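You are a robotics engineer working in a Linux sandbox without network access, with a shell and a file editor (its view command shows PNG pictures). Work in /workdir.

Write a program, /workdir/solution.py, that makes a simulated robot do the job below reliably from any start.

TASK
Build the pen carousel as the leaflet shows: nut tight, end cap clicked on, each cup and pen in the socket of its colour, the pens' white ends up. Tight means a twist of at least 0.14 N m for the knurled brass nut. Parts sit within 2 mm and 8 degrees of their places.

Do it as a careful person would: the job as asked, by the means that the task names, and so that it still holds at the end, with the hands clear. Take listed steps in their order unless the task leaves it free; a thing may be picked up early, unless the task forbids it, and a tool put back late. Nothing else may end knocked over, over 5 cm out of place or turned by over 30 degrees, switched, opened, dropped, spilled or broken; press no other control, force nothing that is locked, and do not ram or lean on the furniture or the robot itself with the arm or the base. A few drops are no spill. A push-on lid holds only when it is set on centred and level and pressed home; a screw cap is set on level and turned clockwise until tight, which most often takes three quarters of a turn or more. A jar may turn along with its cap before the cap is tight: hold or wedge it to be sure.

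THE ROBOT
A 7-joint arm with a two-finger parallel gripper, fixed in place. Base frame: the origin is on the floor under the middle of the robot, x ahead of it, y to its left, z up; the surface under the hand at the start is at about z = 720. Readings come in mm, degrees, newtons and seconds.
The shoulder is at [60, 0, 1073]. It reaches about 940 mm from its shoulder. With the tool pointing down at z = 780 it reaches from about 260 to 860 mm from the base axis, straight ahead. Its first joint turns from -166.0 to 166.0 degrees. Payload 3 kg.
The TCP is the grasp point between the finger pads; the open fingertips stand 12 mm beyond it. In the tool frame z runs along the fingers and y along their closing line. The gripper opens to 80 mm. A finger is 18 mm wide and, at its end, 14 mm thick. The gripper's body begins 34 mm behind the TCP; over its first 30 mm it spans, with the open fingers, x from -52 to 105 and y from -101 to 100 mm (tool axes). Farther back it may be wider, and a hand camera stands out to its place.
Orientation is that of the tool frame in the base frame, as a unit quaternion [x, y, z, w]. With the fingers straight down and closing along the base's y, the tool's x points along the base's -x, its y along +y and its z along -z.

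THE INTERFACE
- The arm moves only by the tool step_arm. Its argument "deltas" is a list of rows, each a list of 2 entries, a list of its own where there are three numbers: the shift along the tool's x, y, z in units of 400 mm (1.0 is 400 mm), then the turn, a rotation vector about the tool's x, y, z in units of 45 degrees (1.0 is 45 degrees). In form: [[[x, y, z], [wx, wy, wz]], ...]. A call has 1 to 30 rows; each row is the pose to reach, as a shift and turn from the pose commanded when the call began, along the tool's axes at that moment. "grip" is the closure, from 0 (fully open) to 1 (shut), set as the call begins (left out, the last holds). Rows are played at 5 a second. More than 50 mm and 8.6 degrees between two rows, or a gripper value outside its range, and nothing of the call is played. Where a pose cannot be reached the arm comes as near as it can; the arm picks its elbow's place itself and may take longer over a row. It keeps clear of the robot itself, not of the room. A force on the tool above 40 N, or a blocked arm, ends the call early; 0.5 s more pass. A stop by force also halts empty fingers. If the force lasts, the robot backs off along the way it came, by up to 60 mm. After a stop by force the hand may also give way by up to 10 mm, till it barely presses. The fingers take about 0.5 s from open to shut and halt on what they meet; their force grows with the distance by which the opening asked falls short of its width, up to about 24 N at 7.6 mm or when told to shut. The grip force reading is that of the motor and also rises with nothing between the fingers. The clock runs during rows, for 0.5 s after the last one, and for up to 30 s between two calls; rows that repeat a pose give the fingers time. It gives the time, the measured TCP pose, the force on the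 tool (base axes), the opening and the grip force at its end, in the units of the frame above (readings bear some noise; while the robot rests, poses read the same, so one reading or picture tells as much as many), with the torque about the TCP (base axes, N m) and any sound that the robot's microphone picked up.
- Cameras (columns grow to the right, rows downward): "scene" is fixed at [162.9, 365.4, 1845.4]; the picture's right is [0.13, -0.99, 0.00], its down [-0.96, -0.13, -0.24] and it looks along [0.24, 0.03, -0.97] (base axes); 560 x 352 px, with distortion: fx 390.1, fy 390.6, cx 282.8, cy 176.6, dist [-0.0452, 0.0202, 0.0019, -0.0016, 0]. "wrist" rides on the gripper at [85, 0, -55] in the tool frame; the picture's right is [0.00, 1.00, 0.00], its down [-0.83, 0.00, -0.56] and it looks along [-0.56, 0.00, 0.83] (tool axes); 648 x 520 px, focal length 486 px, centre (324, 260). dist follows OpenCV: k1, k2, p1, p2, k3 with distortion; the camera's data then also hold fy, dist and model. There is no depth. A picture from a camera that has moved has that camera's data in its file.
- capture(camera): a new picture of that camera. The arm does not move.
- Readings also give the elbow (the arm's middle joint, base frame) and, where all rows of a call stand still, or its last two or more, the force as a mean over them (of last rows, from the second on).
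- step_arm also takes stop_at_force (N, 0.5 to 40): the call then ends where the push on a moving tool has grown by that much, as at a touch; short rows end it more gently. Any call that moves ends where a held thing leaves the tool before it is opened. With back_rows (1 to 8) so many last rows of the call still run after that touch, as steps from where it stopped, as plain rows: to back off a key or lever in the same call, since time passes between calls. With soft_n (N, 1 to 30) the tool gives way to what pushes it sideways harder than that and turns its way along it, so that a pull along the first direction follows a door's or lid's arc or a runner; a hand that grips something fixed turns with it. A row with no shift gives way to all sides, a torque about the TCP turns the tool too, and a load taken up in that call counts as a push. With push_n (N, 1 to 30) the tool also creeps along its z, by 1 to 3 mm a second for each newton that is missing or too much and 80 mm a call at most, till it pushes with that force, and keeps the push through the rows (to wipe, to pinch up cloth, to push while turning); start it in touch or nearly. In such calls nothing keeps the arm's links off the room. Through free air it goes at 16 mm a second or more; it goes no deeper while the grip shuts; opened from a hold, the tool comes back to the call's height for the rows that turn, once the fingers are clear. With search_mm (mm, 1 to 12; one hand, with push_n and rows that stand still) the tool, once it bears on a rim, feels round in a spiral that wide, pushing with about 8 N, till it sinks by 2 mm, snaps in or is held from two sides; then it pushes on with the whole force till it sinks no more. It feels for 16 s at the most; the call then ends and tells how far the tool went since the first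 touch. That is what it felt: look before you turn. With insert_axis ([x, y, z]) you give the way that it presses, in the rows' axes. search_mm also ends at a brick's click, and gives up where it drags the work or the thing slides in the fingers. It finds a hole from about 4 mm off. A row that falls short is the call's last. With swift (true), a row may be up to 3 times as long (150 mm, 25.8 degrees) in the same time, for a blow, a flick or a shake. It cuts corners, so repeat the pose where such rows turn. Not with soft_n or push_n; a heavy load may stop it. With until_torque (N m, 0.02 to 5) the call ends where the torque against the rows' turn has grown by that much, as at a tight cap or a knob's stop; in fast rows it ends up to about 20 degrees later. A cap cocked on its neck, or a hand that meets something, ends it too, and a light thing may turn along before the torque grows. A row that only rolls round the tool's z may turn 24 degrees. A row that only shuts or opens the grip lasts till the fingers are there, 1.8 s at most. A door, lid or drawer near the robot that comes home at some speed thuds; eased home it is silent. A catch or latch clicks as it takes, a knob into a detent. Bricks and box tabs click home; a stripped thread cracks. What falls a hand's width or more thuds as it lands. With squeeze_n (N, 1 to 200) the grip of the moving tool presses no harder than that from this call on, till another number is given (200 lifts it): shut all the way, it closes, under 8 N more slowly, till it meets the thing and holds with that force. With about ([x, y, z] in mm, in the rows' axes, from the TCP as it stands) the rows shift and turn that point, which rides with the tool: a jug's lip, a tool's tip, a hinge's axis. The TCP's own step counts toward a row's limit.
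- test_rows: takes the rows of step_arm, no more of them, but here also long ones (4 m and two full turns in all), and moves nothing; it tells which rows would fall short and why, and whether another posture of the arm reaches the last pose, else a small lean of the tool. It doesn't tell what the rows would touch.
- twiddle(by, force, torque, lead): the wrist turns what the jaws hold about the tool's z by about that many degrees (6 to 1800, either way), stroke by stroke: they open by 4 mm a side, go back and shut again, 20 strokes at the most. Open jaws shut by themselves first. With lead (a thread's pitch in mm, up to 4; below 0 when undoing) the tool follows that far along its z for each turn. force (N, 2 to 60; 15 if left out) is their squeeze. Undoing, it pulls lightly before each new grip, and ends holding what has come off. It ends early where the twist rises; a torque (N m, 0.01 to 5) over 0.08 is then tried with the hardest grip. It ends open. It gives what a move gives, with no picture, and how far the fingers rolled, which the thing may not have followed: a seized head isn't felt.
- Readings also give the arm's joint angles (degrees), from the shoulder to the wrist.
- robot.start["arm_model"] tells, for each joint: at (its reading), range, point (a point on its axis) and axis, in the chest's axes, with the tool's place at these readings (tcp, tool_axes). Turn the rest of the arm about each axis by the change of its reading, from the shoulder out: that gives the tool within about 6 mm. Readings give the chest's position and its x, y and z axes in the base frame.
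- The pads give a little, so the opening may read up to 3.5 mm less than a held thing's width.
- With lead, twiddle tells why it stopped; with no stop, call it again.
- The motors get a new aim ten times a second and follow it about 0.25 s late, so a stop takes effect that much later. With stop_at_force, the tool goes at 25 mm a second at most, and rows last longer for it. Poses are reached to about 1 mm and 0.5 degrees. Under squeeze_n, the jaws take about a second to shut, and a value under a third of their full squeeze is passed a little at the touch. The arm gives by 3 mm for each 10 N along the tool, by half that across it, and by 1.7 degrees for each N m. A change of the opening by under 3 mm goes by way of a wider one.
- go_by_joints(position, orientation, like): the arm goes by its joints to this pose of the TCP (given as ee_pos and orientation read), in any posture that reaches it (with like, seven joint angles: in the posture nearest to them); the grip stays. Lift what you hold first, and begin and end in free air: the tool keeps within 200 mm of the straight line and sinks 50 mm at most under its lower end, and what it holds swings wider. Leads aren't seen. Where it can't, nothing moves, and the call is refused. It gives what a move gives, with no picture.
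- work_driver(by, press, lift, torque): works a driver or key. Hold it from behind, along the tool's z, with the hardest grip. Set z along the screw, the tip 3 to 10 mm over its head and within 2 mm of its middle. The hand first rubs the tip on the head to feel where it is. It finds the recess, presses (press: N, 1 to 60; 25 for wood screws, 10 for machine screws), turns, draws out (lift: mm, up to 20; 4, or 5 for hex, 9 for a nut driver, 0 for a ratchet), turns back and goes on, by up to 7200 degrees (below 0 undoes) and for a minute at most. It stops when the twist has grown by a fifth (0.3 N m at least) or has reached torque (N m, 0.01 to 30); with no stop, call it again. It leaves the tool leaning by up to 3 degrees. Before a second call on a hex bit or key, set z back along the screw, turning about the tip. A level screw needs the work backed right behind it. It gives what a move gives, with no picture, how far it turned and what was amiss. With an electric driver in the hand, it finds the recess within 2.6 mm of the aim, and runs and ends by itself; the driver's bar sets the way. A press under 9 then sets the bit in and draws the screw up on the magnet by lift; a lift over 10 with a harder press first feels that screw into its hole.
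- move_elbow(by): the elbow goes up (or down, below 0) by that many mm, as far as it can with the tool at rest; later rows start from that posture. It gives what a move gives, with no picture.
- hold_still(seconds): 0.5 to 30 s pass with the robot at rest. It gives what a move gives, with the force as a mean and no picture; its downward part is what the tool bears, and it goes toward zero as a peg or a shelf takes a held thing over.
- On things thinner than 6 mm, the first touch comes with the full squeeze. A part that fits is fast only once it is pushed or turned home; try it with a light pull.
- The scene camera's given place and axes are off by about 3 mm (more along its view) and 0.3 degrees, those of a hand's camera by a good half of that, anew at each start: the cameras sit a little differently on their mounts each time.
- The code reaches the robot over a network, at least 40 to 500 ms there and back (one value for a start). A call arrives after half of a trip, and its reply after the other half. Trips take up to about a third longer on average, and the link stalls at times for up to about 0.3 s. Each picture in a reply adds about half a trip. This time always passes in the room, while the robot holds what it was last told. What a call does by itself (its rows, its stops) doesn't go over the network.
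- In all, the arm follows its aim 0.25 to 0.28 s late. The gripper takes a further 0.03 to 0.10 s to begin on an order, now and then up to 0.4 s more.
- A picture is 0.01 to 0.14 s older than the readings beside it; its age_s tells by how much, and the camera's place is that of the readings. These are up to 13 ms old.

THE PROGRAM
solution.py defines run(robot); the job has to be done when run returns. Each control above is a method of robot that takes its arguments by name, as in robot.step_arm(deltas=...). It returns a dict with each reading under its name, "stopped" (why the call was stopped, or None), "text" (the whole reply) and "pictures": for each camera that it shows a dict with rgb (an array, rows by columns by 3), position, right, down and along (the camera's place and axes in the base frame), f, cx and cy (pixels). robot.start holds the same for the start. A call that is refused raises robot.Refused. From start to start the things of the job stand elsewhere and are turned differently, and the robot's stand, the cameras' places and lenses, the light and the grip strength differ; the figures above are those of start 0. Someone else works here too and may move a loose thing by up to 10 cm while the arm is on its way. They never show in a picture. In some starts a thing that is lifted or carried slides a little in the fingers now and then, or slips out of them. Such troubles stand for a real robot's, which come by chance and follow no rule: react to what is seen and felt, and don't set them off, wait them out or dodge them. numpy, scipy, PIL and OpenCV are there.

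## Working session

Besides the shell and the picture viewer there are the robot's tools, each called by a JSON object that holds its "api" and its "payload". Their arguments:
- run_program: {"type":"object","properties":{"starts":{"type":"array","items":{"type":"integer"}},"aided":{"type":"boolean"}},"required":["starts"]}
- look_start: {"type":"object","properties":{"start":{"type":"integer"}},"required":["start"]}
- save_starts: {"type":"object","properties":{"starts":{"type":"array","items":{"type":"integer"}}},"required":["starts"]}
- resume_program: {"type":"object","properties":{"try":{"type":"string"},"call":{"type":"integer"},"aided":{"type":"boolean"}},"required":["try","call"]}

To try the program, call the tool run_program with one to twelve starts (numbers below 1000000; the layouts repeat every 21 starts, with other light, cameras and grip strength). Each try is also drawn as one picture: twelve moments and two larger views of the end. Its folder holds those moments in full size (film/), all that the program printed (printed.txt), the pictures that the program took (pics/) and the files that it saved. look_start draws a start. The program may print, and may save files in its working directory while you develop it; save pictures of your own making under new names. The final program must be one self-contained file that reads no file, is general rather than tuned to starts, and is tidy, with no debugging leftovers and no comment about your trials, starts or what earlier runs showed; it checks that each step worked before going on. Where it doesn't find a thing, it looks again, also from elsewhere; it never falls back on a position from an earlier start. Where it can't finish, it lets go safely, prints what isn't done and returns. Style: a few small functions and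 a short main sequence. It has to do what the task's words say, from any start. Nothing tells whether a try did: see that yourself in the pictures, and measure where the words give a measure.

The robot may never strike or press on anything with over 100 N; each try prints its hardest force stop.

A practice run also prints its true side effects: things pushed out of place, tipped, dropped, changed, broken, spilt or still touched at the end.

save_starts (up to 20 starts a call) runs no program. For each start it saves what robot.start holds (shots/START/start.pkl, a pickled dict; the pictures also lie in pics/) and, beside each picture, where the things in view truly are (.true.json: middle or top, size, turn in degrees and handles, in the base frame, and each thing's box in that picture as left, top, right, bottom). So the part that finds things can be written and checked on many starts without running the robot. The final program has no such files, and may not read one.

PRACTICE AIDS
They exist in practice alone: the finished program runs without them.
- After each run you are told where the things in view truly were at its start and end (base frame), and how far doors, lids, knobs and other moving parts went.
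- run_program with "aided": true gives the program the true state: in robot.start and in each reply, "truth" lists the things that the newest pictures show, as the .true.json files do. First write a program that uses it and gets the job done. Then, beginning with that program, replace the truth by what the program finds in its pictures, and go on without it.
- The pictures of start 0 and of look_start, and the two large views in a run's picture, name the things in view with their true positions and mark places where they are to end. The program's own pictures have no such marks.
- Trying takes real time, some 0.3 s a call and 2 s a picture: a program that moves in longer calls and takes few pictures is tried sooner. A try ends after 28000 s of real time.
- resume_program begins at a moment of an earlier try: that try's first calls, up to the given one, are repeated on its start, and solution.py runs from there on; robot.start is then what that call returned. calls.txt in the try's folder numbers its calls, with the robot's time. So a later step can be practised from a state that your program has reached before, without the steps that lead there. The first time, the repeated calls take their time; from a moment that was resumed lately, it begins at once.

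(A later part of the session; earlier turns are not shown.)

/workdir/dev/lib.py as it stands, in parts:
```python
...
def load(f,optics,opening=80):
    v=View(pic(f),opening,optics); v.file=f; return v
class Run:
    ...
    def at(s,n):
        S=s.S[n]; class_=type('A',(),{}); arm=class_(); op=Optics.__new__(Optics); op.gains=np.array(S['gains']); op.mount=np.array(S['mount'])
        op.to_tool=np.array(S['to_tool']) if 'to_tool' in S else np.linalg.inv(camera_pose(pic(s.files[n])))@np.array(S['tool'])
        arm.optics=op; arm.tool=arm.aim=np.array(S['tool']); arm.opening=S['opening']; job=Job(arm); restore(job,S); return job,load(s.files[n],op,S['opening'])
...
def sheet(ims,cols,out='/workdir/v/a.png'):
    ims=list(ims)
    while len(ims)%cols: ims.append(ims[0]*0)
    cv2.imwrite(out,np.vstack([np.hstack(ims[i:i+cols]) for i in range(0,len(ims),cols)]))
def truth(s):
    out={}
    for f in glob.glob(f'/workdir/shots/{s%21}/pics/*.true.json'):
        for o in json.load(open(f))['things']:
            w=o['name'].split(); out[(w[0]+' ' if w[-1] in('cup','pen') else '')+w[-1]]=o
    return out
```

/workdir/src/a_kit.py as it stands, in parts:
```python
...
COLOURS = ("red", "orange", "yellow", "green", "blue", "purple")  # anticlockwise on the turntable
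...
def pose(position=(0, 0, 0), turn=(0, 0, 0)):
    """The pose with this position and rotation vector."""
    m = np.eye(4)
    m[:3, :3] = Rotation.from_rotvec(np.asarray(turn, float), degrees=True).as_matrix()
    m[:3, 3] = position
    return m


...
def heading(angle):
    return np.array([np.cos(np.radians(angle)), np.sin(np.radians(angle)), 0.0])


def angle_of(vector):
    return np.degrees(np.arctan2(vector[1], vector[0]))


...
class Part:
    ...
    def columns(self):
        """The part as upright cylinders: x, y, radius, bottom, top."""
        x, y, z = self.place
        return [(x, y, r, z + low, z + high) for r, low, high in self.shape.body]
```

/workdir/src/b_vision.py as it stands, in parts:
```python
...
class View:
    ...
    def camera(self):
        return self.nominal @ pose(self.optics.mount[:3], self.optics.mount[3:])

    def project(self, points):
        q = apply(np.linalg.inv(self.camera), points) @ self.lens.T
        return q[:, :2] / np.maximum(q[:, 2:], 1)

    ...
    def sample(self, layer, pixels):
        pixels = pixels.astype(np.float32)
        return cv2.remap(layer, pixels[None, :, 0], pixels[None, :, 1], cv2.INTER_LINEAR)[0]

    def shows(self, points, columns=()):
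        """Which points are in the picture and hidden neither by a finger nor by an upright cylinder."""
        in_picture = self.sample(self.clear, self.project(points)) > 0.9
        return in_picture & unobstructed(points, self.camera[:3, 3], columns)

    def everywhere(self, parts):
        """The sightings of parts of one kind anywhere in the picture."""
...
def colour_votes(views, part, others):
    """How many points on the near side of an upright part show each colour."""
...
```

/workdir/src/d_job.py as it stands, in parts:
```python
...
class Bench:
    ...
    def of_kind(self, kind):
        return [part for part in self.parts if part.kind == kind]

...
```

```bash
cd /workdir; cat src/d_job.py
```

```text
# ---------------------------------------------------------------- the bench: where things are

ON_TABLE = (3, 3, 0, 0, 0, 0)           # spreads of a thing that stands upright
TURNING = (3, 3, 0, 0, 0, 3)
IN_FINGERS = (2, 0.5, 2, 0.7, 2, 3)     # along and about the tool's axes
ON_MOUNT = (3, 3, 3, 0.3, 0.3, 0.3)
GOOD = 0.4                              # agreement of a part's edges with a picture that shows it
SURE = 0.55                             # score of a sighting that can be trusted
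SPINDLE_TOP = TABLE + SHAPES["foot"].height


def is_sure(part, score):
    return score > SURE * (0.6 if part.kind == "turntable" else 1)


class Bench:
    def __init__(self, arm):
        self.arm = arm
        self.parts = [Part(kind, colour) for kind in SHAPES for colour in (COLOURS if kind in ("cup", "pen") else [""])]
        self.foot, self.turntable, self.ring = (self.of_kind(kind)[0] for kind in ("foot", "turntable", "ring"))
        self.foot.fitted = True
        self.held, self.in_tool = None, None
        self.solids = {}
        self.views = []

    def of_kind(self, kind):
        return [part for part in self.parts if part.kind == kind]

    def others(self, *parts):
        return [part for part in self.parts if part not in parts and part.pose is not None]

    def obstacles(self, *without):
        columns = [c for part in self.others(self.held, *without) for c in part.columns()]
        if not self.turntable.fitted and self.turntable not in (self.held, *without):
            columns.append((*self.turntable.place[:2], 96, TABLE, TABLE + 14))
        return Obstacles(columns, list(self.solids.values()))

    def look(self):
        view = self.arm.look()
        if self.held:
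            self.held.pose = view.tool @ self.in_tool
        return view

    def travel(self, tool, opening=None):
        """Goes to a pose over the top of everything."""
        arm, obstacles = self.arm, self.obstacles()
        load = [np.zeros(3)]
        if self.held:
            radius = self.held.shape.radius + 20
            load = apply(self.in_tool, box_points(((-radius, -radius, 0), (radius, radius, 1)), 10))
        for height in np.arange(max(arm.aim[2, 3], tool[2, 3]), 1200, 10):
            up, over = (raised(t, height - t[2, 3]) for t in (arm.aim, tool))
            if all(obstacles.clearance(t, 80) > 20 and obstacles.gap(apply(t, load)) > 12
                   for t in [up] + path(up, over)):
                break
        arm.rise_to(up[2, 3])
        arm.move(over, opening)
        if over[2, 3] > tool[2, 3] + 0.5:
            arm.move(tool)

    def sweep(self, radius, pitch, azimuths):
        """Pictures from high over the table, on an arc round the robot."""
        if abs(azimuths[0] - azimuth(self.arm.position)) > abs(azimuths[-1] - azimuth(self.arm.position)):
            azimuths = azimuths[::-1]
        self.arm.rise_to(1100)
        views = []
        for angle in azimuths:
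            self.arm.move(tool_pose(SHOULDER + radius * heading(angle) + 70 * Z, angle, 34 - pitch), 80)
            views.append(self.look())
        return views

    def identify(self, views, parts):
        """Places the parts where the views agree best; returns those that weren't seen clearly."""
        missing = []
        for part in parts:
            part.pose = None
        for kind in SHAPES:
            group = [part for part in parts if part.kind == kind]
            seen = [view.everywhere(group) for view in views if group]
            for part in group:
                found = np.array([s for one in seen for s in one[part] if self.is_free(part, s[1:])] + [(0, 0, 0)])
                together = np.linalg.norm(found[:, None, 1:] - found[:, 1:], axis=2) < 7
                found = found[together[(together @ found[:, 0] ** 3).argmax()]]
                if is_sure(part, found[:, 0].max()):
                    part.pose = pose((*np.average(found[:, 1:], 0, found[:, 0] ** 3), part.rest))
                    if part is self.turntable:
                        part.pose = part.pose @ pose(turn=socket_turn(views, part) * Z)
                        refine(views, [part], part.pose, TURNING)
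                else:
                    missing.append(part)
        pens = [part for part in parts if part.kind == "pen"]
        if pens and (set(pens) & set(missing) or not self.sort_pens(views, pens)):
            missing = [part for part in parts if part in missing or part in pens]
        return missing

    def sort_pens(self, views, pens):
        """Pens are found by their white ends; this gives each place the pen of the colour seen there."""
        votes = np.array([colour_votes(views, pen, self.others(pen)) for pen in pens])
        shares = (votes / (votes.sum(1, keepdims=True) + 3))[:, [COLOURS.index(pen.colour) for pen in pens]]
        places, owners = linear_sum_assignment(-shares)
        for owner, place in zip(owners, [pen.pose for pen in pens]):
            pens[owner].pose = place
        return shares[places, owners].min() > 0.5

    def is_free(self, part, xy):
        """Whether the part could be standing there: not inside another one, nor on the leaflet."""
        if "leaflet" in self.solids:
            behind, along, _ = apply(np.linalg.inv(self.solids["leaflet"][0]), (*xy, TABLE))
            if behind > 0 and abs(along) < LEAFLET_WIDTH / 2:
                return False
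        return all(np.linalg.norm(other.place[:2] - xy) > other.shape.radius + part.shape.radius - 20 * other.fitted
                   for other in self.others(part, self.held))

    def survey(self):
        """Finds all the parts, the pens' block and the leaflet."""
        views = self.sweep(480, 8, np.arange(-35, 106, 28))
        self.arm.optics.balance(views)
        middle = 35 if self.identify(views, [self.foot]) else azimuth(self.foot.place)
        views += self.sweep(630, 20, middle + np.arange(-55, 56, 22))
        missing = self.identify(views, self.parts)
        for radius, pitch, offset in ((560, 10, 10), (420, 2, 0), (650, 14, -10)):
            if missing:
                views += self.sweep(radius, pitch, middle + offset + np.arange(-72, 73, 18))
                missing = self.identify(views, missing)
        if missing:
            raise Trouble("can't find: " + ", ".join(part.name for part in missing))
        self.views = views
        self.map_leaflet()
        self.calibrate()
        for part in self.others(self.turntable, self.ring):
            refine(views, [part], part.pose, ON_TABLE, self.others(part), (3, 2))
        self.map_block()

    def map_leaflet(self):
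        score, frame = find_leaflet(self.views, self.foot.place)
        if score > 0.8:
            lean, half = np.radians(23), LEAFLET_WIDTH / 2 + 6
            self.solids["leaflet"] = frame, np.array([(-np.cos(lean), 0, np.sin(lean), 4), (1, 0, 0, 220),
                                                      (0, 1, 0, half), (0, -1, 0, half), (0, 0, 1, 272)])

    def map_block(self):
        pens = np.array([pen.place[:2] for pen in self.of_kind("pen")], np.float32)
        centre, size, angle = cv2.minAreaRect(pens)
        a, b = np.array(size) / 2 + 25
        self.solids["block"] = pose((*centre, TABLE), angle * Z), np.array(
            [(1, 0, 0, a), (-1, 0, 0, a), (0, 1, 0, b), (0, -1, 0, b), (0, 0, 1, 37)])

    def calibrate(self):
        """Learns how the camera sits, from pictures of the turntable taken with the wrist turned all round."""
        turntable, optics = self.turntable, self.arm.optics
        refine(self.views, [turntable], turntable.pose, TURNING, mount_spread=ON_MOUNT)
        first = optics.mount
        for _ in range(3):
            angle, views = azimuth(turntable.place), []
            spot = SHOULDER + heading(angle) * min(np.hypot(*(turntable.place - SHOULDER)[:2]), 740)
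            for roll, height in ((-90, 200), (0, 290), (90, 175), (180, 200)):
                self.travel(tool_pose((*spot[:2], TABLE + height), angle + roll))
                views.append(self.look())
            others = self.others(turntable)
            refine(views, [turntable], turntable.pose, TURNING, others, (12, 8, 5, 3, 2, 1.5), ON_MOUNT)
            if min(agreement(view, [turntable], others) for view in views) > GOOD:
                return
            optics.mount = first
            self.search(turntable)
        raise Trouble("can't calibrate the camera")

    def search(self, part):
        """Looks all over the table for a part that isn't where it was; for a pen, for all that are left."""
        lost = [p for p in self.of_kind("pen") if not p.fitted] if part.kind == "pen" else [part]
        last, angle, views = [p.pose for p in lost], azimuth(part.place), []
        for radius, pitch in ((520, 12), (630, 20), (420, 2)):
            views += self.sweep(radius, pitch, angle + np.arange(-30, 31, 20))
            if not self.identify(views, lost):
                return
        for p, place in zip(lost, last):
            p.pose = place
        raise Trouble(f"can't find the {part.name}")

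    def locate(self, part, view):
        """Measures a loose part near where it was last seen. False if the picture doesn't show it."""
        others = self.others(part)
        if part is not self.turntable:
            found = sightings(view, [part], part.place, 15 if part.kind == "pen" else 125)[part]
            found = [s for s in found if self.is_free(part, s[1:])]
            if not found or not is_sure(part, found[0][0]):
                return False
            part.pose = pose((*found[0][1:], part.rest))
        if part is self.ring:
            scan(view, [part], part.pose, (0, 0, 0, 0, 0, np.arange(-30, 30, 2)), others, 2)
        refine([view], [part], part.pose, TURNING if part in (self.ring, self.turntable) else ON_TABLE, others)
        if part.kind == "pen" and COLOURS[colour_votes([view], part, others).argmax()] != part.colour:
            return False
        return agreement(view, [part], others) > GOOD

    def measure_carousel(self, view):
        """Brings the place of the foot and the turn of the turntable up to date. False if they don't show."""
        body = [part for part in self.parts if part.fitted and part.kind in ("foot", "bearing")]
        if self.turntable.fitted:
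            body = [self.turntable]
        riders = [part for part in self.parts if part.fitted and part not in body]
        before, others = body[0].pose, self.others(*body)
        if self.turntable.fitted and agreement(view, body, others) < 0.45:
            self.turntable.pose = before @ pose(turn=socket_turn([view], self.turntable, [self.held] * bool(self.held)) * Z)
            for part in riders:
                part.pose = self.turntable.pose @ np.linalg.inv(before) @ part.pose
            before = self.turntable.pose
        refine([view], body, before, TURNING if self.turntable.fitted else ON_TABLE, others)
        for part in riders:
            part.pose = body[0].pose @ np.linalg.inv(before) @ part.pose
        return agreement(view, body, others) > GOOD

    def measure_held(self, view):
        """Brings the held part's place in the fingers up to date. False if it doesn't show there."""
        part, tool = self.held, view.tool
        spread = IN_FINGERS if part.kind in ("ring", "turntable") else IN_FINGERS[:5] + (0,)
        refine([view], [part], tool, spread, windows=(6, 4, 2.5, 2))
        if agreement(view, [part]) < 0.5:
            part.pose = tool @ self.in_tool
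            scan(view, [part], tool, (np.arange(-8, 8.1, 1), 0, np.arange(-3, 14, 1), 0, np.arange(-15, 15.1, 2.5), 0), blur=2.5)
            refine([view], [part], tool, spread, windows=(6, 4, 2.5, 2))
        self.in_tool = np.linalg.inv(tool) @ part.pose
        return agreement(view, [part]) > GOOD


# ---------------------------------------------------------------- the job

def grip_height(shape, tilt):
    """Height of the TCP above the part's underside, with the fingertips just clear of what is under them."""
    lean = np.radians(abs(tilt))
    return max(shape.hold, shape.ledge + 1.4 + FINGERTIP * np.cos(lean) + 9 * np.sin(lean))


class Job(Bench):
    def grips(self, part, obstacles):
        """Ways to grip a part where it stands, best first."""
        yaws = np.arange(0, 360, 7.5)
        if part is self.turntable:
            yaws = angle_of(part.pose[:, 0]) + np.arange(30, 390, 60)
        tilts = (0, -5, 5, -10, 10, -15, 15, -20, 20, 27, 35)
        tools = [tool_pose(part.place + grip_height(part.shape, tilt) * Z, yaw, tilt) for tilt in tilts for yaw in yaws]
        return ranked(tools, obstacles, part.shape.width + 12, 160, 20)

    def first_in_reach(self, choices, lift):
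        for clearance, tool in choices[:12]:
            above = raised(tool, lift)
            if clearance > 1.5 and self.arm.reaches(path(self.arm.aim, above) + path(above, tool)):
                return tool
        raise Trouble("no room for the hand")

    def pick(self, part):
        """Looks for the part and grips it."""
        shape, arm = part.shape, self.arm
        lift = 70 if part.kind == "pen" else 175 - min(grip_height(shape, 0), 40)
        for _ in range(6):
            expected = part.place
            tool = self.first_in_reach(self.grips(part, self.obstacles(part)), lift)
            self.travel(raised(tool, lift), 80)
            if not self.locate(part, self.look()):
                self.search(part)
                continue
            if np.linalg.norm(part.place - expected) > 5:
                continue
            near = max(shape.height + FINGERTIP + 12 - (tool[2, 3] - part.place[2]), 15)
            arm.move(pose(part.place - expected + near * Z) @ tool, shape.width + 12)
            view, others = self.look(), self.others(part)
            refine([view], [part], part.pose, TURNING if part in (self.ring, self.turntable) else ON_TABLE, others)
            if agreement(view, [part], others) > GOOD and self.take(part, tool[:3, 3] + part.place - expected):
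                return
            arm.rise_to(tool[2, 3] + lift)
        raise Trouble(f"can't get hold of the {part.name}")

    def take(self, part, position):
        """Goes down round the part and shuts the fingers. True if they hold it."""
        arm = self.arm
        arm.move(pose(position - arm.aim[:3, 3] + (arm.aim[2, 3] - position[2] - 6) * Z) @ arm.aim)
        if not arm.feel(position + 3 * Z, 3, 8):
            return False
        arm.feel(position, 1, 5)
        arm.grip(0)
        if abs(arm.opening - part.shape.width) > 4:
            arm.grip(part.shape.width + 12)
            return False
        self.held, self.in_tool = part, np.linalg.inv(arm.tool) @ part.pose
        self.in_tool[1, 3] = -self.in_tool[1, 2] * (arm.position[2] - part.place[2])
        return True

    def let_go(self):
        part, self.held = self.held, None
        part.pose = self.arm.tool @ self.in_tool
        self.arm.grip(part.shape.width + 10)

    def free_spots(self, near):
        """Places on the bare table that are well away from everything, the nearest first."""
        cell, size = 10.0, 121
        corner = self.foot.place[:2] - cell * (size // 2)
        bare = cv2.erode((mosaic(self.views, "wood", corner, size, cell) > 0.5).astype(np.uint8), np.ones((11, 11)))
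        spots = corner + cell * np.argwhere(bare)[:, ::-1]
        out = np.linalg.norm(spots - SHOULDER[:2], axis=1)
        keep = (out > 380) & (out < 700)
        for other in self.others(self.held):
            room = {"foot": 230, "pen": 135}.get(other.kind, other.shape.radius + 75)
            keep &= np.linalg.norm(spots - other.place[:2], axis=1) > room
        return sorted(spots[keep], key=lambda spot: np.linalg.norm(spot - near[:2]))

    def put_down(self):
        """Stands the held part on a free spot of the table."""
        part, arm = self.held, self.arm
        for spot in self.free_spots(arm.position)[::5]:
            tools = [pose((*spot, TABLE), turn * Z) @ np.linalg.inv(self.in_tool) for turn in range(0, 360, 15)]
            choices = ranked(tools, self.obstacles(), part.shape.width + 10, 160, roll_of(arm.aim))
            if choices and choices[0][0] > 4:
                tool = self.first_in_reach(choices, 160)
                self.travel(raised(tool, 15))
                arm.feel(tool[:3, 3] - Z, 1.5, 4)
                self.let_go()
                part.pose = pose((*part.place[:2], TABLE), angle_of(part.pose[:, 0]) * Z)
                arm.rise_to(TABLE + 175)
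                return
        raise Trouble("no free spot on the table")

    def make_room(self):
        """Sets aside the parts that the growing carousel would put out of the hand's reach."""
        x, y, _ = self.foot.place
        order = self.in_order()
        for index, part in enumerate(order):
            distance = np.hypot(*(part.place - self.foot.place)[:2])
            if part.kind in ("bearing", "turntable", "pen") or distance > 230:
                continue
            stack = [(99, 38), (45, 93), (15, 138)] + [(93, 73)] * (part.kind == "cup")
            obstacles = self.obstacles(*order[:index + 1])
            obstacles.columns = np.vstack([obstacles.columns] + [(x, y, r, TABLE, TABLE + top) for r, top in stack])
            choices = self.grips(part, obstacles)
            if distance < 104 + part.shape.radius or not choices or choices[0][0] < 4:
                self.attempt(self.set_aside, part)

    def set_aside(self, part):
        if not self.held:
            self.pick(part)
        self.put_down()

    def goal(self, part):
        """The pose in which the part is to end."""
        frame = self.turntable.pose if self.turntable.fitted else self.foot.pose
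        frame = raised(frame, TABLE + part.shape.seat - frame[2, 3])
        if part.colour:
            return frame @ pose(turn=60 * COLOURS.index(part.colour) * Z) @ pose((70 if part.kind == "cup" else 33) * X)
        return frame

    def tool_for(self, turn, height=0.0):
        """The tool pose that has the held part upright at a height over its place, turned by an angle."""
        tool = self.goal(self.held) @ pose(height * Z, turn * Z) @ np.linalg.inv(self.in_tool)
        return raised(tool, 0 if self.held.colour else max(0, SPINDLE_TOP - PALM + 2 - tool[2, 3]))

    def best_turn(self, lift):
        """The turn of the held part on its place that leaves the hand most room."""
        part = self.held
        turns = np.arange(0, 360, 60 if part is self.ring else 7.5)
        tools = [self.tool_for(turn) for turn in turns]
        beneath = [] if part.colour else [p for p in self.parts if p.fitted]
        choices = ranked(tools, self.obstacles(*beneath), part.shape.width + 10, lift, roll_of(self.arm.aim))
        tool = self.first_in_reach(choices, lift)
        return next(turn for turn, option in zip(turns, tools) if option is tool)

    def line_up(self):
        """Measures the held part and the carousel. Returns where the TCP must be for the part to be in its place."""
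        part, view = self.held, self.look()
        if abs(self.arm.opening - part.shape.width) > 4:
            raise Slipped("it slipped out of the fingers")
        if not self.measure_held(view):
            raise Trouble("can't see it in the fingers")
        if part is not self.turntable and not self.measure_carousel(view):
            raise Trouble("can't see the carousel")
        return view.tool[:3, 3] + self.goal(part)[:3, 3] - part.place

    def depth(self):
        """How far the held part is below the mouth of its place."""
        return TABLE + self.held.shape.mouth - (self.arm.tool @ self.in_tool)[2, 3]

    def insert(self):
        """Carries the held part to its place and lowers it as far as it goes."""
        part, arm, shape = self.held, self.arm, self.held.shape
        rise = shape.mouth - shape.seat
        clear = rise + 20 if part.colour else SPINDLE_TOP - TABLE - shape.seat + 15
        turn = self.best_turn(clear)
        self.travel(self.tool_for(turn, clear))
        self.line_up()
        for _ in range(6):
            arm.move(self.tool_for(turn, rise + 6))
            home = self.line_up()
            if np.linalg.norm(turn_between(arm.tool, self.tool_for(turn))) > 1.2:
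                continue
            arm.feel(home + (rise + 3) * Z, 1, 7)
            if not arm.feel(home + max(rise - 7, 0) * Z, 0.7, 7) and self.depth() < 3.5:
                arm.push(8, search_mm=3)
                home[:2] = arm.position[:2]
            if self.depth() > 3.5 and self.lower(home):
                return
            arm.rise_to(home[2] + rise + 6)
        raise Trouble("it won't go into its place")

    def lower(self, home):
        """Lowers the part, once it has entered its place. True if it went as deep as it should."""
        part, arm = self.held, self.arm
        if part.kind in ("nut", "cap"):
            arm.feel(home, 0.8, 5)
            return True
        lowest = home[2] - 1.5 if part.colour else max(home[2] - 1.5, SPINDLE_TOP - PALM + 2)
        if arm.position[2] > lowest + 8:
            arm.feel(np.r_[home[:2], lowest + 5], 3, 9)
        arm.feel(np.r_[home[:2], lowest], 0.8, 5)
        return arm.position[2] < lowest + 3.5

    def withdraw(self, part):
        """Lifts the hand off a part that is in its place."""
        goal = self.goal(part)
        part.pose = goal @ pose(turn=(angle_of(part.pose[:, 0]) - angle_of(goal[:, 0])) * Z)
        part.fitted = True
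        self.arm.rise_to(max(TABLE + 185, self.arm.position[2] + 60))

    def check(self, part):
        view = self.look()
        self.measure_carousel(view)
        if part is self.ring:
            refine([view], [part], part.pose, (0.3, 0.3, 0, 0, 0, 3), self.others(part))
        return agreement(view, [part], self.others(part)) > GOOD

    def tighten(self, nut):
        arm, lead = self.arm, 2.8
        lowest = TABLE + nut.shape.seat + FINGERTIP + 2
        tool = tool_pose((*self.foot.place[:2], nut.place[2] + FINGERTIP + 1), azimuth(self.foot.place) + 45)
        arm.rise_to(tool[2, 3] + 25)
        arm.move(raised(tool, 25))
        arm.move(tool)
        for _ in range(8):
            room = arm.position[2] - lowest
            by, pitch = (min(1800, 360 * room / lead), lead) if room > 1 else (720, 0.1)
            reply = arm.read(arm.robot.twiddle(by=by, force=15, torque=0.18, lead=pitch))
            if "rose to the torque" in reply["text"]:
                return
        raise Trouble("the nut doesn't get tight")

    def press_cap(self):
        for force in (6, 12, 18, 24, 30):
            if "click" in self.arm.push(force, 8)["text"]:
                return

    def fit(self, part):
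        if not self.held:
            self.pick(part)
        self.insert()
        if part.kind == "cap":
            self.press_cap()
        self.let_go()
        if part.kind == "nut":
            self.tighten(part)
        self.withdraw(part)
        self.check(part)

    def attempt(self, step, part):
        """Runs a step, and runs it again after trouble."""
        for tries_left in range(4, -1, -1):
            try:
                return step(part)
            except Trouble as trouble:
                print(f"{part.name}: {trouble}")
                if self.held and abs(self.arm.opening - part.shape.width) > 4:
                    self.held, part.pose = None, pose((*self.arm.position[:2], part.rest))
                    self.arm.grip(80)
                    self.search(part)
                elif self.held and step != self.set_aside:
                    self.put_down()
                if not tries_left:
                    raise

    def in_order(self):
        kinds = ("bearing", "turntable", "sleeve", "ring", "collar", "nut", "cap", "cup", "pen")
        return [part for kind in kinds for part in self.of_kind(kind)]


def run(robot):
    job = Job(Arm(robot))
    try:
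        job.survey()
        job.make_room()
        for part in job.in_order():
            job.attempt(job.fit, part)
    except (Trouble, robot.Refused) as trouble:
        print("Not finished:", trouble)
```

```bash
cd /workdir; cat src/z_dev.py; cat dev/lib.py dev/t2.py; cat dev/tf.py; ls runs; ls runs/012_start0; head -c 3000 shots/0/*.true.json | head -80
```

```text
# ---- development logging
import pickle, time, traceback, functools
np.set_printoptions(suppress=True)
class Spy:
    def __init__(s, robot): s.r = robot; s.start = robot.start; s.Refused = robot.Refused; s.n = 0; s.depth = 0; s.clock = 0; s.f = open('log.txt', 'w'); s.calls = []
    def say(s, t): s.f.write(f"{s.n:4d} {' ' * s.depth}{t}\n"); s.f.flush()
    def __getattr__(s, name):
        def call(**kw):
            r = getattr(s.r, name)(**kw); s.n += 1
            s.calls.append((name, kw, {k: v for k, v in r.items() if k not in ('pictures', 'truth')}))
            if name == 'capture': s.say('PIC')
            elif name == 'test_rows': s.say('test ' + str(r.get('would fall short'))[:150])
            else:
                s.clock = r['clock']
                known = ('clock', 'ee_pos', 'orientation', 'ft_force', 'ft_torque', 'gripper_width', 'gripper_force', 'joint angles', 'elbow', 'chest position', 'chest axes', 'stops so far', "joints allow a turn about the tool's z of", 'truth', 'mean force')
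                extra = '|'.join(l for l in r['text'].split('\n') if l.split(':')[0] not in known).replace("the force on the tool changed by as much as was asked; the commanded pose now lies on the row's line, as far along as the tool got", 'touch')[:300]
                s.say(f". {name[:4]}{len(kw.get('deltas', []))} { {k: np.round(v, 2).tolist() for k, v in kw.items() if k != 'deltas'} or ''} {r['ee_pos']} F{r['ft_force']} w{r['gripper_width']} {extra}")
            return r
        return call
SPY = None
def brief(v):
    if isinstance(v, Part): return v.name + (str(v.place.round(1)) + '%.1f' % angle_of(v.pose[:, 0]) if v.pose is not None else '')
    if isinstance(v, np.ndarray) and v.shape == (4, 4): return f"{v[:3, 3].round(1)}roll{roll_of(v):.0f}tilt{np.degrees(np.arcsin(v[2, 0])):.1f}"
    if isinstance(v, (list, tuple)): return '[' + ','.join(brief(x) for x in v[:3]) + ']'
    if isinstance(v, (float, np.floating)): return '%.2f' % v
    return str(v) if isinstance(v, (int, bool, str, np.bool_)) or v is None else ''
def traced(f, enter=False):
    @functools.wraps(f)
    def g(*a, **k):
        if enter: SPY.say(f"> {f.__name__} {' '.join(brief(x) for x in a)} t={SPY.clock:.0f}")
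        SPY.depth += 1
        try: r = f(*a, **k)
        except Exception as e:
            SPY.say(f"! {f.__name__} {e!r}"); raise
        finally: SPY.depth -= 1
        more = ''
        if f.__name__ == 'measure_held': m = a[0].in_tool; more = f"in_tool {m[:3, 3].round(2)} axis {np.degrees(m[:2, 2]).round(1)}"
        if f.__name__ == 'measure_carousel': more = brief(a[0].turntable if a[0].turntable.fitted else a[0].foot)
        if f.__name__ == 'calibrate': more = str(a[0].arm.optics.mount.round(2))
        if f.__name__ == 'first_in_reach': more = 'clear %.1f' % [c for c, t in a[1] if t is r][0]
        SPY.say(f"< {f.__name__} {' '.join(brief(x) for x in a if isinstance(x, Part) )} = {brief(r)} {more} {AG or ''}"); AG.clear()
        return r
    return g
def state(job): return dict(parts={p.name: (None if p.pose is None else p.pose.round(5).tolist(), p.fitted) for p in job.parts}, solids={k: [x.round(5).tolist() for x in v] for k, v in job.solids.items()}, gains=job.arm.optics.gains.tolist(), to_tool=job.arm.optics.to_tool.tolist(), mount=job.arm.optics.mount.tolist(), held=job.held and job.held.name, in_tool=None if job.in_tool is None else job.in_tool.tolist())
STATES = {}
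_look = Bench.look
def look(job):
    v = _look(job); STATES[SPY.n] = dict(state(job), tool=job.arm.tool.tolist(), opening=job.arm.opening); return v
Bench.look = look
_agreement = agreement
AG = []
def agreement(*a):
    r = _agreement(*a); AG.append(round(r, 2)); return r
for _c in (Bench, Job):
    for _n in 'identify calibrate locate measure_carousel measure_held first_in_reach take best_turn sort_pens lower check is_fitted'.split():
        if _n in _c.__dict__: setattr(_c, _n, traced(_c.__dict__[_n]))
    for _n in 'survey search pick insert tighten press_cap fit set_aside put_down make_room withdraw inspect stand_up'.split():
        if _n in _c.__dict__: setattr(_c, _n, traced(_c.__dict__[_n], True))
_run = run
def run(robot):
    global SPY
    SPY = Spy(robot)
    try: (globals().get('dev_run') or _run)(SPY)
    except Exception: print(traceback.format_exc()[-900:])
    print('calls', SPY.n, 'clock', SPY.clock, 'cpu', round(time.process_time()))
    pickle.dump((SPY.calls, STATES), open('calls.pkl', 'wb'))
import json,glob,os,sys
exec(''.join(open(f).read() for f in sorted(glob.glob('/workdir/src/[a-y]_*.py'))))
CAMT=np.eye(4); CAMT[:3,3]=[85,0,-55]; _a=np.radians(34.2); CAMT[:3,:3]=np.array([[0,1,0],[-np.cos(_a),0,-np.sin(_a)],[-np.sin(_a),0,np.cos(_a)]]).T
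import pickle
np.set_printoptions(suppress=True,linewidth=200)
def pic(f):
    c=json.load(open(f[:-4]+'.json')); c['rgb']=cv2.imread(f)[...,::-1]; return c
def load(f,optics,opening=80):
    v=View(pic(f),opening,optics); v.file=f; return v
class Run:
    def __init__(s,name):
        s.d=d=glob.glob('/workdir/runs/'+name)[0]; s.calls,s.S=pickle.load(open(d+'/calls.pkl','rb')); fs=sorted(glob.glob(d+'/pics/*wrist.png'))
        s.files=dict(zip([i for i,c in enumerate(s.calls,1) if c[0]=='capture'],fs[1:])); s.first=fs[0]
        s.T0=min(s.S.items())[1]
    def at(s,n):
        S=s.S[n]; class_=type('A',(),{}); arm=class_(); op=Optics.__new__(Optics); op.gains=np.array(S['gains']); op.mount=np.array(S['mount'])
        op.to_tool=np.array(S['to_tool']) if 'to_tool' in S else np.linalg.inv(camera_pose(pic(s.files[n])))@np.array(S['tool'])
        arm.optics=op; arm.tool=arm.aim=np.array(S['tool']); arm.opening=S['opening']; job=Job(arm); restore(job,S); return job,load(s.files[n],op,S['opening'])
def restore(job,S):
    for p in job.parts:
        m,p.fitted=S['parts'][p.name]; p.pose=None if m is None else np.array(m)
        if p.name==S['held']: job.held=p
    job.solids={k:tuple(np.array(x) for x in v) for k,v in S['solids'].items()}; job.in_tool=None if S['in_tool'] is None else np.array(S['in_tool'])
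def overlay(view,parts,others=(),k=2,size=None):
    P,T=visible_outline(parts,view,others); uv=view.project(P); c=(uv.min(0)+uv.max(0))/2 if len(uv) else np.array([324,260]); size=size or 480
    if len(uv): k=min(size/(np.ptp(uv,axis=0).max()+30),6)
    M=np.array([[k,0,size/2-k*c[0]],[0,k,size/2-k*c[1]]]); im=cv2.warpAffine(np.ascontiguousarray(view.raw[...,::-1]),M,(size,size),flags=cv2.INTER_CUBIC)
    for q in uv: cv2.circle(im,tuple(np.round((k*(q-c)+size/2)*16).astype(int)),14,(0,255,0),-1,cv2.LINE_AA,4)
    return im
def sheet(ims,cols,out='/workdir/v/a.png'):
    ims=list(ims)
    while len(ims)%cols: ims.append(ims[0]*0)
    cv2.imwrite(out,np.vstack([np.hstack(ims[i:i+cols]) for i in range(0,len(ims),cols)]))
def truth(s):
    out={}
    for f in glob.glob(f'/workdir/shots/{s%21}/pics/*.true.json'):
        for o in json.load(open(f))['things']:
            w=o['name'].split(); out[(w[0]+' ' if w[-1] in('cup','pen') else '')+w[-1]]=o
    return out
from lib import *
for name in sys.argv[1:]:
    r=Run(name); ns=sorted(r.files)[:12]; job,_=r.at(sorted(r.files)[13]); op=job.arm.optics; op.mount=np.zeros(6); vs=[load(r.files[n],op) for n in ns]; t=truth(int(name.split('start')[1])); job.solids={}
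    pens=job.of_kind('pen'); miss=job.identify(vs,pens)
    print(name,[p.name for p in miss],[(p.colour,(p.place[:2]-t[p.name]['centre'][:2]).round(1)) for p in pens if p.name in t and p.pose is not None])
    S=np.array([s for v in vs for s in v.sighted[pens[0]]]); d=np.linalg.norm(S[:,None,1:]-S[:,1:],axis=2)<7; tot=d@S[:,0]**3; out=[]
    for k in range(9):
        i=tot.argmax(); out.append('%.2f/%.2f'%(tot[i],S[d[i],0].max())); tot[np.linalg.norm(S[:,1:]-S[i,1:],axis=1)<12]=0
    print(out)
from fake import *
exec(open('/workdir/src/z_dev.py').read())
os.makedirs('/tmp/f0',exist_ok=True); os.chdir('/tmp/f0')
r=Fake(layout0()); run(r); print(r.pics)
for p in r.parts: print(p.name,(p.place-r.get('foot').place).round(1),end='; ')
002_start0
003_start0
004_start0
005_start0
006_start0
007_start0
008_start0
009_start0
010_start0
011_start0
011_start1
011_start10
011_start11
011_start2
011_start3
011_start4
011_start5
011_start6
011_start7
011_start8
011_start9
012_start0
012_start3
012_start4
012_start9
013_start0
calls.pkl
calls.txt
film
film.png
log.txt
pics
printed.txt
solution.pyhead: cannot open 'shots/0/*.true.json' for reading: No such file or directory
```

View /workdir/start0/pics/000_scene.png

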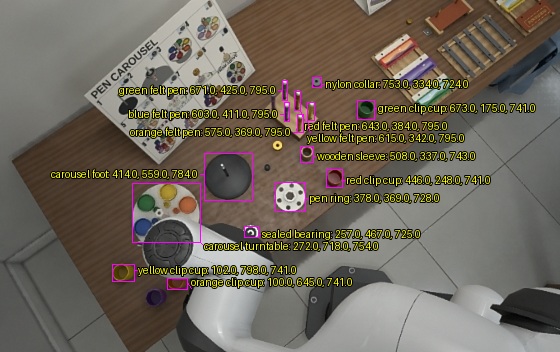

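```bash
cd /workdir/dev; export OMP_NUM_THREADS=1; cat > t3.py <<'E'
from lib import *
ims=[]
for name in sys.argv[1:]:
    r=Run(name); ns=sorted(r.files)[:12]; job,_=r.at(sorted(r.files)[13]); op=job.arm.optics; op.mount=np.zeros(6); vs=[load(r.files[n],op) for n in ns]; t=truth(int(name.split('start')[1]))
    P=np.array([o['centre'] for k,o in t.items() if k.endswith('pen')]); c=P.mean(0)
    print(name,{k:np.round(o['centre'],1).tolist() for k,o in t.items() if k.endswith('pen')})
    row=[]
    for v in vs:
        uv=v.project(c[None])[0]
        if 30<uv[0]<620 and 30<uv[1]<480:
            M=np.array([[1.6,0,150-1.6*uv[0]],[0,1.6,150-1.6*uv[1]]]); row.append(cv2.warpAffine(np.ascontiguousarray(v.raw[...,::-1]),M,(300,300),flags=cv2.INTER_CUBIC))
    row=(row+[row[0]*0]*6)[:6]; ims+=row
sheet(ims,6)
E
python3 t3.py 012_start0 012_start3 012_start4 012_start9
```

```text
012_start0 {'red pen': [643.0, 384.0, 795.0], 'orange pen': [575.0, 369.0, 795.0], 'yellow pen': [615.0, 342.0, 795.0], 'green pen': [671.0, 425.0, 795.0], 'blue pen': [603.0, 411.0, 795.0]}
012_start3 {'red pen': [546.0, 301.0, 795.0], 'orange pen': [477.0, 309.0, 795.0], 'yellow pen': [506.0, 271.0, 795.0], 'green pen': [585.0, 332.0, 795.0], 'blue pen': [517.0, 339.0, 795.0]}
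012_start4 {'red pen': [619.0, -120.0, 795.0], 'orange pen': [577.0, -65.0, 795.0], 'yellow pen': [570.0, -113.0, 795.0], 'green pen': [669.0, -128.0, 795.0], 'blue pen': [626.0, -73.0, 795.0], 'purple pen': [676.0, -80.0, 795.0]}
012_start9 {'red pen': [543.0, -46.0, 795.0], 'orange pen': [495.0, 3.0, 795.0], 'yellow pen': [493.0, -45.0, 795.0], 'green pen': [593.0, -48.0, 795.0], 'blue pen': [545.0, 2.0, 795.0]}
```

View /workdir/v/a.png

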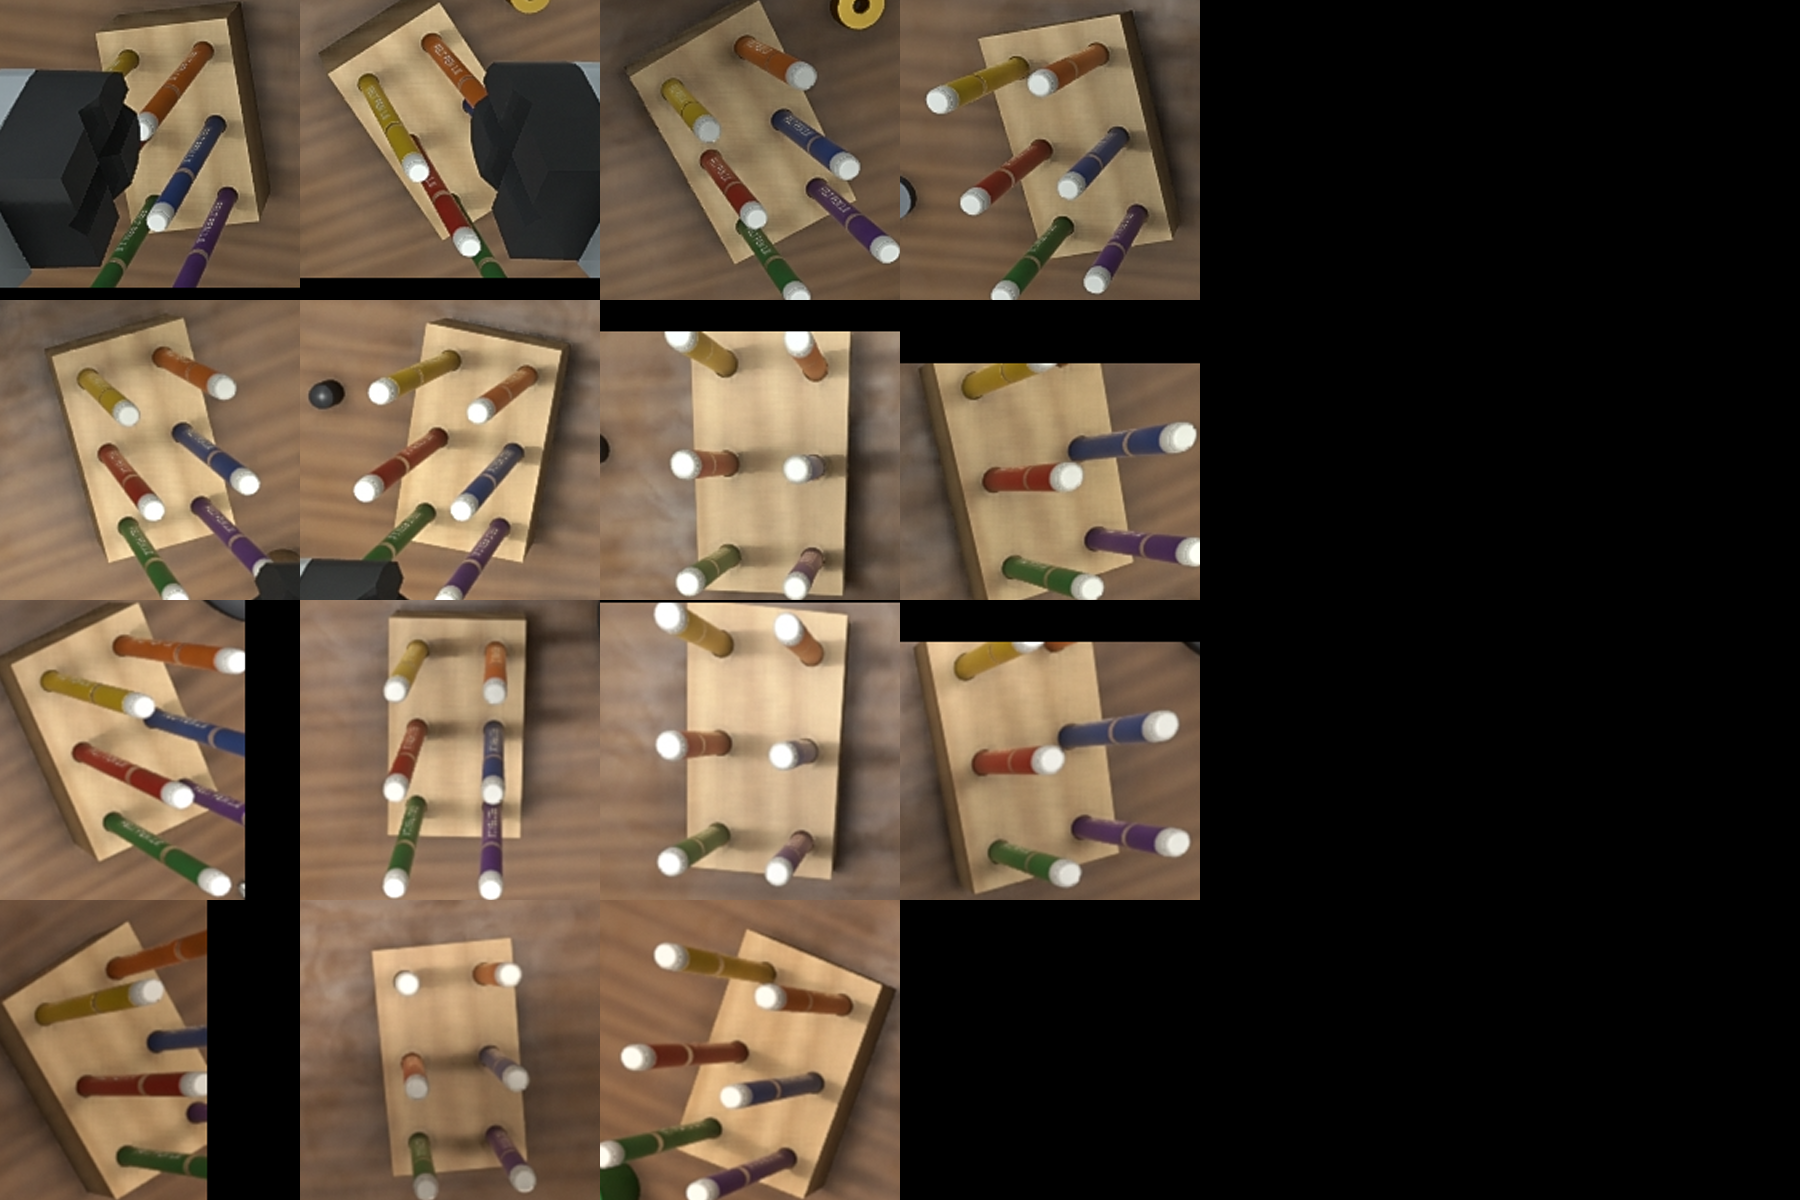

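```bash
cd /workdir/dev; export OMP_NUM_THREADS=1; cat > t3.py <<'E'
from lib import *
for name in sys.argv[1:]:
    r=Run(name); ns=sorted(r.files)[:12]; job,_=r.at(sorted(r.files)[13]); op=job.arm.optics; op.mount=np.zeros(6); vs=[load(r.files[n],op) for n in ns]; t=truth(int(name.split('start')[1])); job.solids={}
    pens=job.of_kind('pen')
    S=np.array([s for v in vs for s in v.everywhere(pens[:1])[pens[0]]]); d=np.linalg.norm(S[:,None,1:]-S[:,1:],axis=2)<7; tot=d@S[:,0]**3; out=[]
    print(name,op.gains)
    for k in range(11):
        i=tot.argmax(); xy=np.average(S[d[i],1:],0,S[d[i],0]**3); p=Part('pen','',pose((*xy,728)))
        nm=[(k,(xy-o['centre'][:2]).round(1)) for k,o in t.items() if np.linalg.norm(xy-o['centre'][:2])<10]
        print('%.2f/%.2f'%(tot[i],S[d[i],0].max()),d[i].sum(),colour_votes(vs,p,[]).round(),nm); tot[np.linalg.norm(S[:,1:]-S[i,1:],axis=1)<12]=0
E
python3 t3.py 012_start0 012_start3 012_start4 012_start9
```

```text
012_start0 [1.         0.95029762 0.92306452]
1.36/0.80 3 [16. 21.  3.  0.  0.  0.] [('red pen', array([-1.9, -3.4]))]
1.16/0.81 3 [ 0.  0. 58.  0.  0.  0.] [('yellow pen', array([-1.7, -2.9]))]
1.07/0.82 2 [ 6.  0.  0. 21.  0.  0.] [('green pen', array([-1.8, -3.2]))]
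0.80/0.76 2 [ 0.  0.  0.  0.  0. 24.] []
0.69/0.71 2 [ 0. 74.  0.  0.  0.  0.] [('orange pen', array([-1.8, -2.7]))]
0.63/0.69 3 [ 0.  0.  0.  0. 21.  0.] [('blue pen', array([-0.4, -3.4]))]
0.07/0.41 1 [4. 0. 0. 0. 0. 0.] []
0.06/0.40 1 [8. 1. 0. 0. 0. 0.] []
0.06/0.39 1 [0. 0. 0. 6. 0. 0.] []
0.05/0.38 1 [0. 0. 0. 0. 0. 0.] []
0.05/0.38 1 [0. 0. 0. 0. 0. 0.] []
012_start3 [1.         0.96657303 0.95021053]
1.47/0.81 4 [10. 53.  0.  0.  0.  0.] [('red pen', array([-2.7, -1.3]))]
1.08/0.83 3 [ 0.  0.  0. 20.  0.  0.] [('green pen', array([-2.1, -2.1]))]
0.72/0.81 2 [ 0.  0. 75.  0.  0.  0.] [('yellow pen', array([-2.4, -1.9]))]
0.70/0.75 3 [ 0. 56.  0.  0.  0.  0.] [('orange pen', array([-2.3, -1.7]))]
0.58/0.78 2 [ 0.  0.  0.  0.  0. 16.] []
0.36/0.58 2 [ 0.  0.  0.  0. 16.  0.] [('blue pen', array([-2.1, -0.9]))]
0.11/0.48 1 [2. 0. 0. 0. 0. 0.] []
0.09/0.44 1 [0. 0. 0. 0. 0. 0.] []
0.08/0.43 1 [4. 0. 0. 0. 0. 0.] []
0.07/0.42 1 [0. 0. 0. 0. 0. 0.] []
0.07/0.41 1 [0. 0. 0. 3. 0. 0.] []
012_start4 [1.         0.97894737 0.944     ]
1.64/0.83 4 [ 0.  0.  0. 35.  0.  0.] [('green pen', array([-1.1,  1.5]))]
1.36/0.79 4 [15. 39.  0.  0.  0.  0.] [('red pen', array([-1. ,  1.1]))]
0.78/0.72 3 [ 0.  0. 81.  0.  0.  0.] [('yellow pen', array([-1. ,  1.8]))]
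0.65/0.69 2 [ 0.  0.  0.  0.  0. 15.] [('purple pen', array([-1.6,  0.9]))]
0.54/0.70 3 [ 0. 65.  0.  0.  0.  0.] [('orange pen', array([-1.5, -0.2]))]
0.06/0.40 1 [3. 0. 0. 0. 0. 0.] []
0.06/0.40 1 [7. 0. 0. 0. 3. 6.] []
0.05/0.38 1 [0. 0. 0. 0. 0. 0.] []
0.05/0.37 1 [6. 0. 0. 0. 0. 0.] []
0.05/0.37 1 [0. 0. 0. 0. 0. 0.] []
0.05/0.36 1 [0. 0. 0. 0. 0. 0.] []
012_start9 [1.         1.03333333 1.05204819]
1.10/0.88 2 [ 0.  0. 40.  0.  0.  0.] [('yellow pen', array([ 0.3, -2.5]))]
0.90/0.89 3 [ 7. 35.  0.  0.  0.  0.] [('red pen', array([ 0.4, -3.6]))]
0.73/0.85 2 [ 0.  0.  1. 19.  0.  0.] [('green pen', array([ 1.4, -2.4]))]
0.43/0.72 2 [ 0. 56.  0.  0.  0.  0.] [('orange pen', array([ 0.8, -2.7]))]
0.29/0.67 1 [1. 0. 0. 0. 0. 0.] []
0.12/0.49 1 [0. 0. 0. 0. 0. 0.] []
0.06/0.39 1 [0. 0. 0. 0. 0. 0.] []
0.06/0.38 1 [0. 0. 0. 0. 0. 0.] []
0.05/0.37 1 [6. 1. 0. 0. 0. 0.] []
0.05/0.37 1 [0. 0. 0. 0. 0. 4.] []
0.05/0.37 1 [6. 0. 0. 0. 0. 0.] []
```

```bash
cd /workdir/dev; export OMP_NUM_THREADS=1; cat > t3.py <<'E'
from lib import *
for name in sys.argv[1:]:
    r=Run(name); ns=sorted(r.files); job,_=r.at(ns[-1]); op=job.arm.optics; vs=[load(r.files[n],op) for n in ns[:12]]; t=truth(int(name.split('start')[1])); job.solids={}
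    print(name,op.mount.round(1))
    if 'purple pen' not in t: t['purple pen']={'centre':np.array(t['blue pen']['centre'])+t['green pen']['centre']-np.array(t['red pen']['centre'])}
    pens=[Part('pen',c,pose((*t[c+' pen']['centre'][:2],728))) for c in COLOURS]
    for p in pens:
        out=''
        for v in vs:
            front=6*heading(angle_of(v.camera[:3,3]-p.place)); P=p.place+front+np.outer(np.linspace(35,118,20),Z)
            seen=v.shows(P,[(x,y,r+2,*e) for q in pens if q is not p for x,y,r,*e in q.columns()])
            if seen.sum()>10:
                uv=v.project(P)[seen]; h,s,val=[np.median(v.sample(c,uv)) for c in v.hsv]; ang=np.degrees(np.arctan2(np.hypot(*(v.camera[:3,3]-p.place)[:2]),v.camera[2,3]-800))
                out+=' | %2.0f° h%.0f s%.2f v%.2f'%(ang,h,s,val)
        print('  %-7s'%p.colour,out)
E
python3 t3.py 012_start0 012_start3 012_start4 012_start9
```

```text
012_start0 [ 1.2  1.9 -0.2 -0.3 -0.1  0. ]
  red      | 22° h17 s0.58 v1.02 | 25° h13 s0.73 v0.79
  orange   | 29° h24 s0.85 v0.98 | 29° h24 s0.67 v1.12 | 18° h25 s0.70 v1.07 | 18° h24 s0.73 v0.96
  yellow   | 29° h43 s0.74 v1.15 | 15° h43 s0.64 v1.21 | 23° h40 s0.80 v1.01
  green    | 39° h94 s0.56 v0.50 | 27° h80 s0.38 v0.75 | 28° h82 s0.53 v0.49
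  blue     | 33° h232 s0.30 v0.54 | 23° h241 s0.12 v0.72 | 20° h250 s0.21 v0.54
  purple   | 36° h297 s0.41 v0.52 | 28° h282 s0.26 v0.78 | 24° h310 s0.35 v0.53
012_start3 [-0.7  2.1 -0.4 -0.1 -0.  -0.3]
  red      | 21° h17 s0.62 v1.00 | 25° h15 s0.70 v0.79 | 11° h21 s0.61 v0.81 | 19° h11 s0.77 v0.76
  orange   | 20° h24 s0.79 v0.99 | 17° h24 s0.69 v0.88 |  8° h25 s0.63 v0.96
  yellow   | 16° h42 s0.69 v1.07 | 22° h39 s0.74 v0.84 | 12° h37 s0.66 v0.95 | 18° h41 s0.79 v0.91
  green    | 26° h71 s0.39 v0.77 | 29° h72 s0.48 v0.56 | 13° h51 s0.46 v0.61 | 21° h88 s0.52 v0.52
  blue     | 24° h247 s0.20 v0.62 | 22° h169 s0.13 v0.60 | 31° h238 s0.22 v0.50 |  5° h19 s0.23 v0.67 | 24° h237 s0.26 v0.47
  purple   | 28° h302 s0.29 v0.76 | 27° h123 s0.32 v0.64 |  9° h18 s0.38 v0.78 | 26° h305 s0.36 v0.49
012_start4 [0. 0. 0. 0. 0. 0.]
  red      | 30° h10 s0.78 v0.98 | 19° h18 s0.59 v0.89 | 13° h21 s0.60 v0.89 | 17° h13 s0.73 v0.85
  orange   | 30° h23 s0.83 v1.12 | 12° h26 s0.61 v1.05 | 30° h23 s0.83 v0.81 |  8° h26 s0.60 v1.10
  yellow   | 26° h42 s0.82 v1.13 | 14° h39 s0.61 v1.03 | 14° h35 s0.66 v1.06 | 16° h39 s0.75 v1.05
  green    | 34° h96 s0.55 v0.63 | 25° h73 s0.40 v0.67 | 15° h53 s0.45 v0.62 | 19° h84 s0.53 v0.51
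  blue     | 33° h228 s0.37 v0.69 | 18° h16 s0.13 v0.65 | 33° h247 s0.14 v0.49 |  7° h20 s0.26 v0.77 | 22° h242 s0.20 v0.54
  purple   | 24° h138 s0.25 v0.76 | 11° h16 s0.36 v0.81 | 24° h310 s0.38 v0.52
012_start9 [0. 0. 0. 0. 0. 0.]
  red      | 29° h12 s0.80 v0.73 |  8° h25 s0.55 v1.10 | 27° h17 s0.70 v0.72
  orange   | 32° h24 s0.87 v0.90 |  7° h25 s0.64 v1.23 | 20° h24 s0.73 v0.80
  yellow   | 27° h42 s0.88 v0.88 |  1° h42 s0.11 v1.59 | 25° h37 s0.77 v0.86
  green    | 32° h87 s0.54 v0.52 | 14° h51 s0.45 v0.66 | 29° h74 s0.52 v0.48 |  4° h44 s0.43 v0.83
  blue     | 10° h20 s0.25 v0.80 | 22° h46 s0.13 v0.47
  purple   | 16° h7 s0.29 v0.66 | 26° h11 s0.34 v0.52 | 23° h77 s0.36 v0.57 |  6° h14 s0.33 v0.93
```

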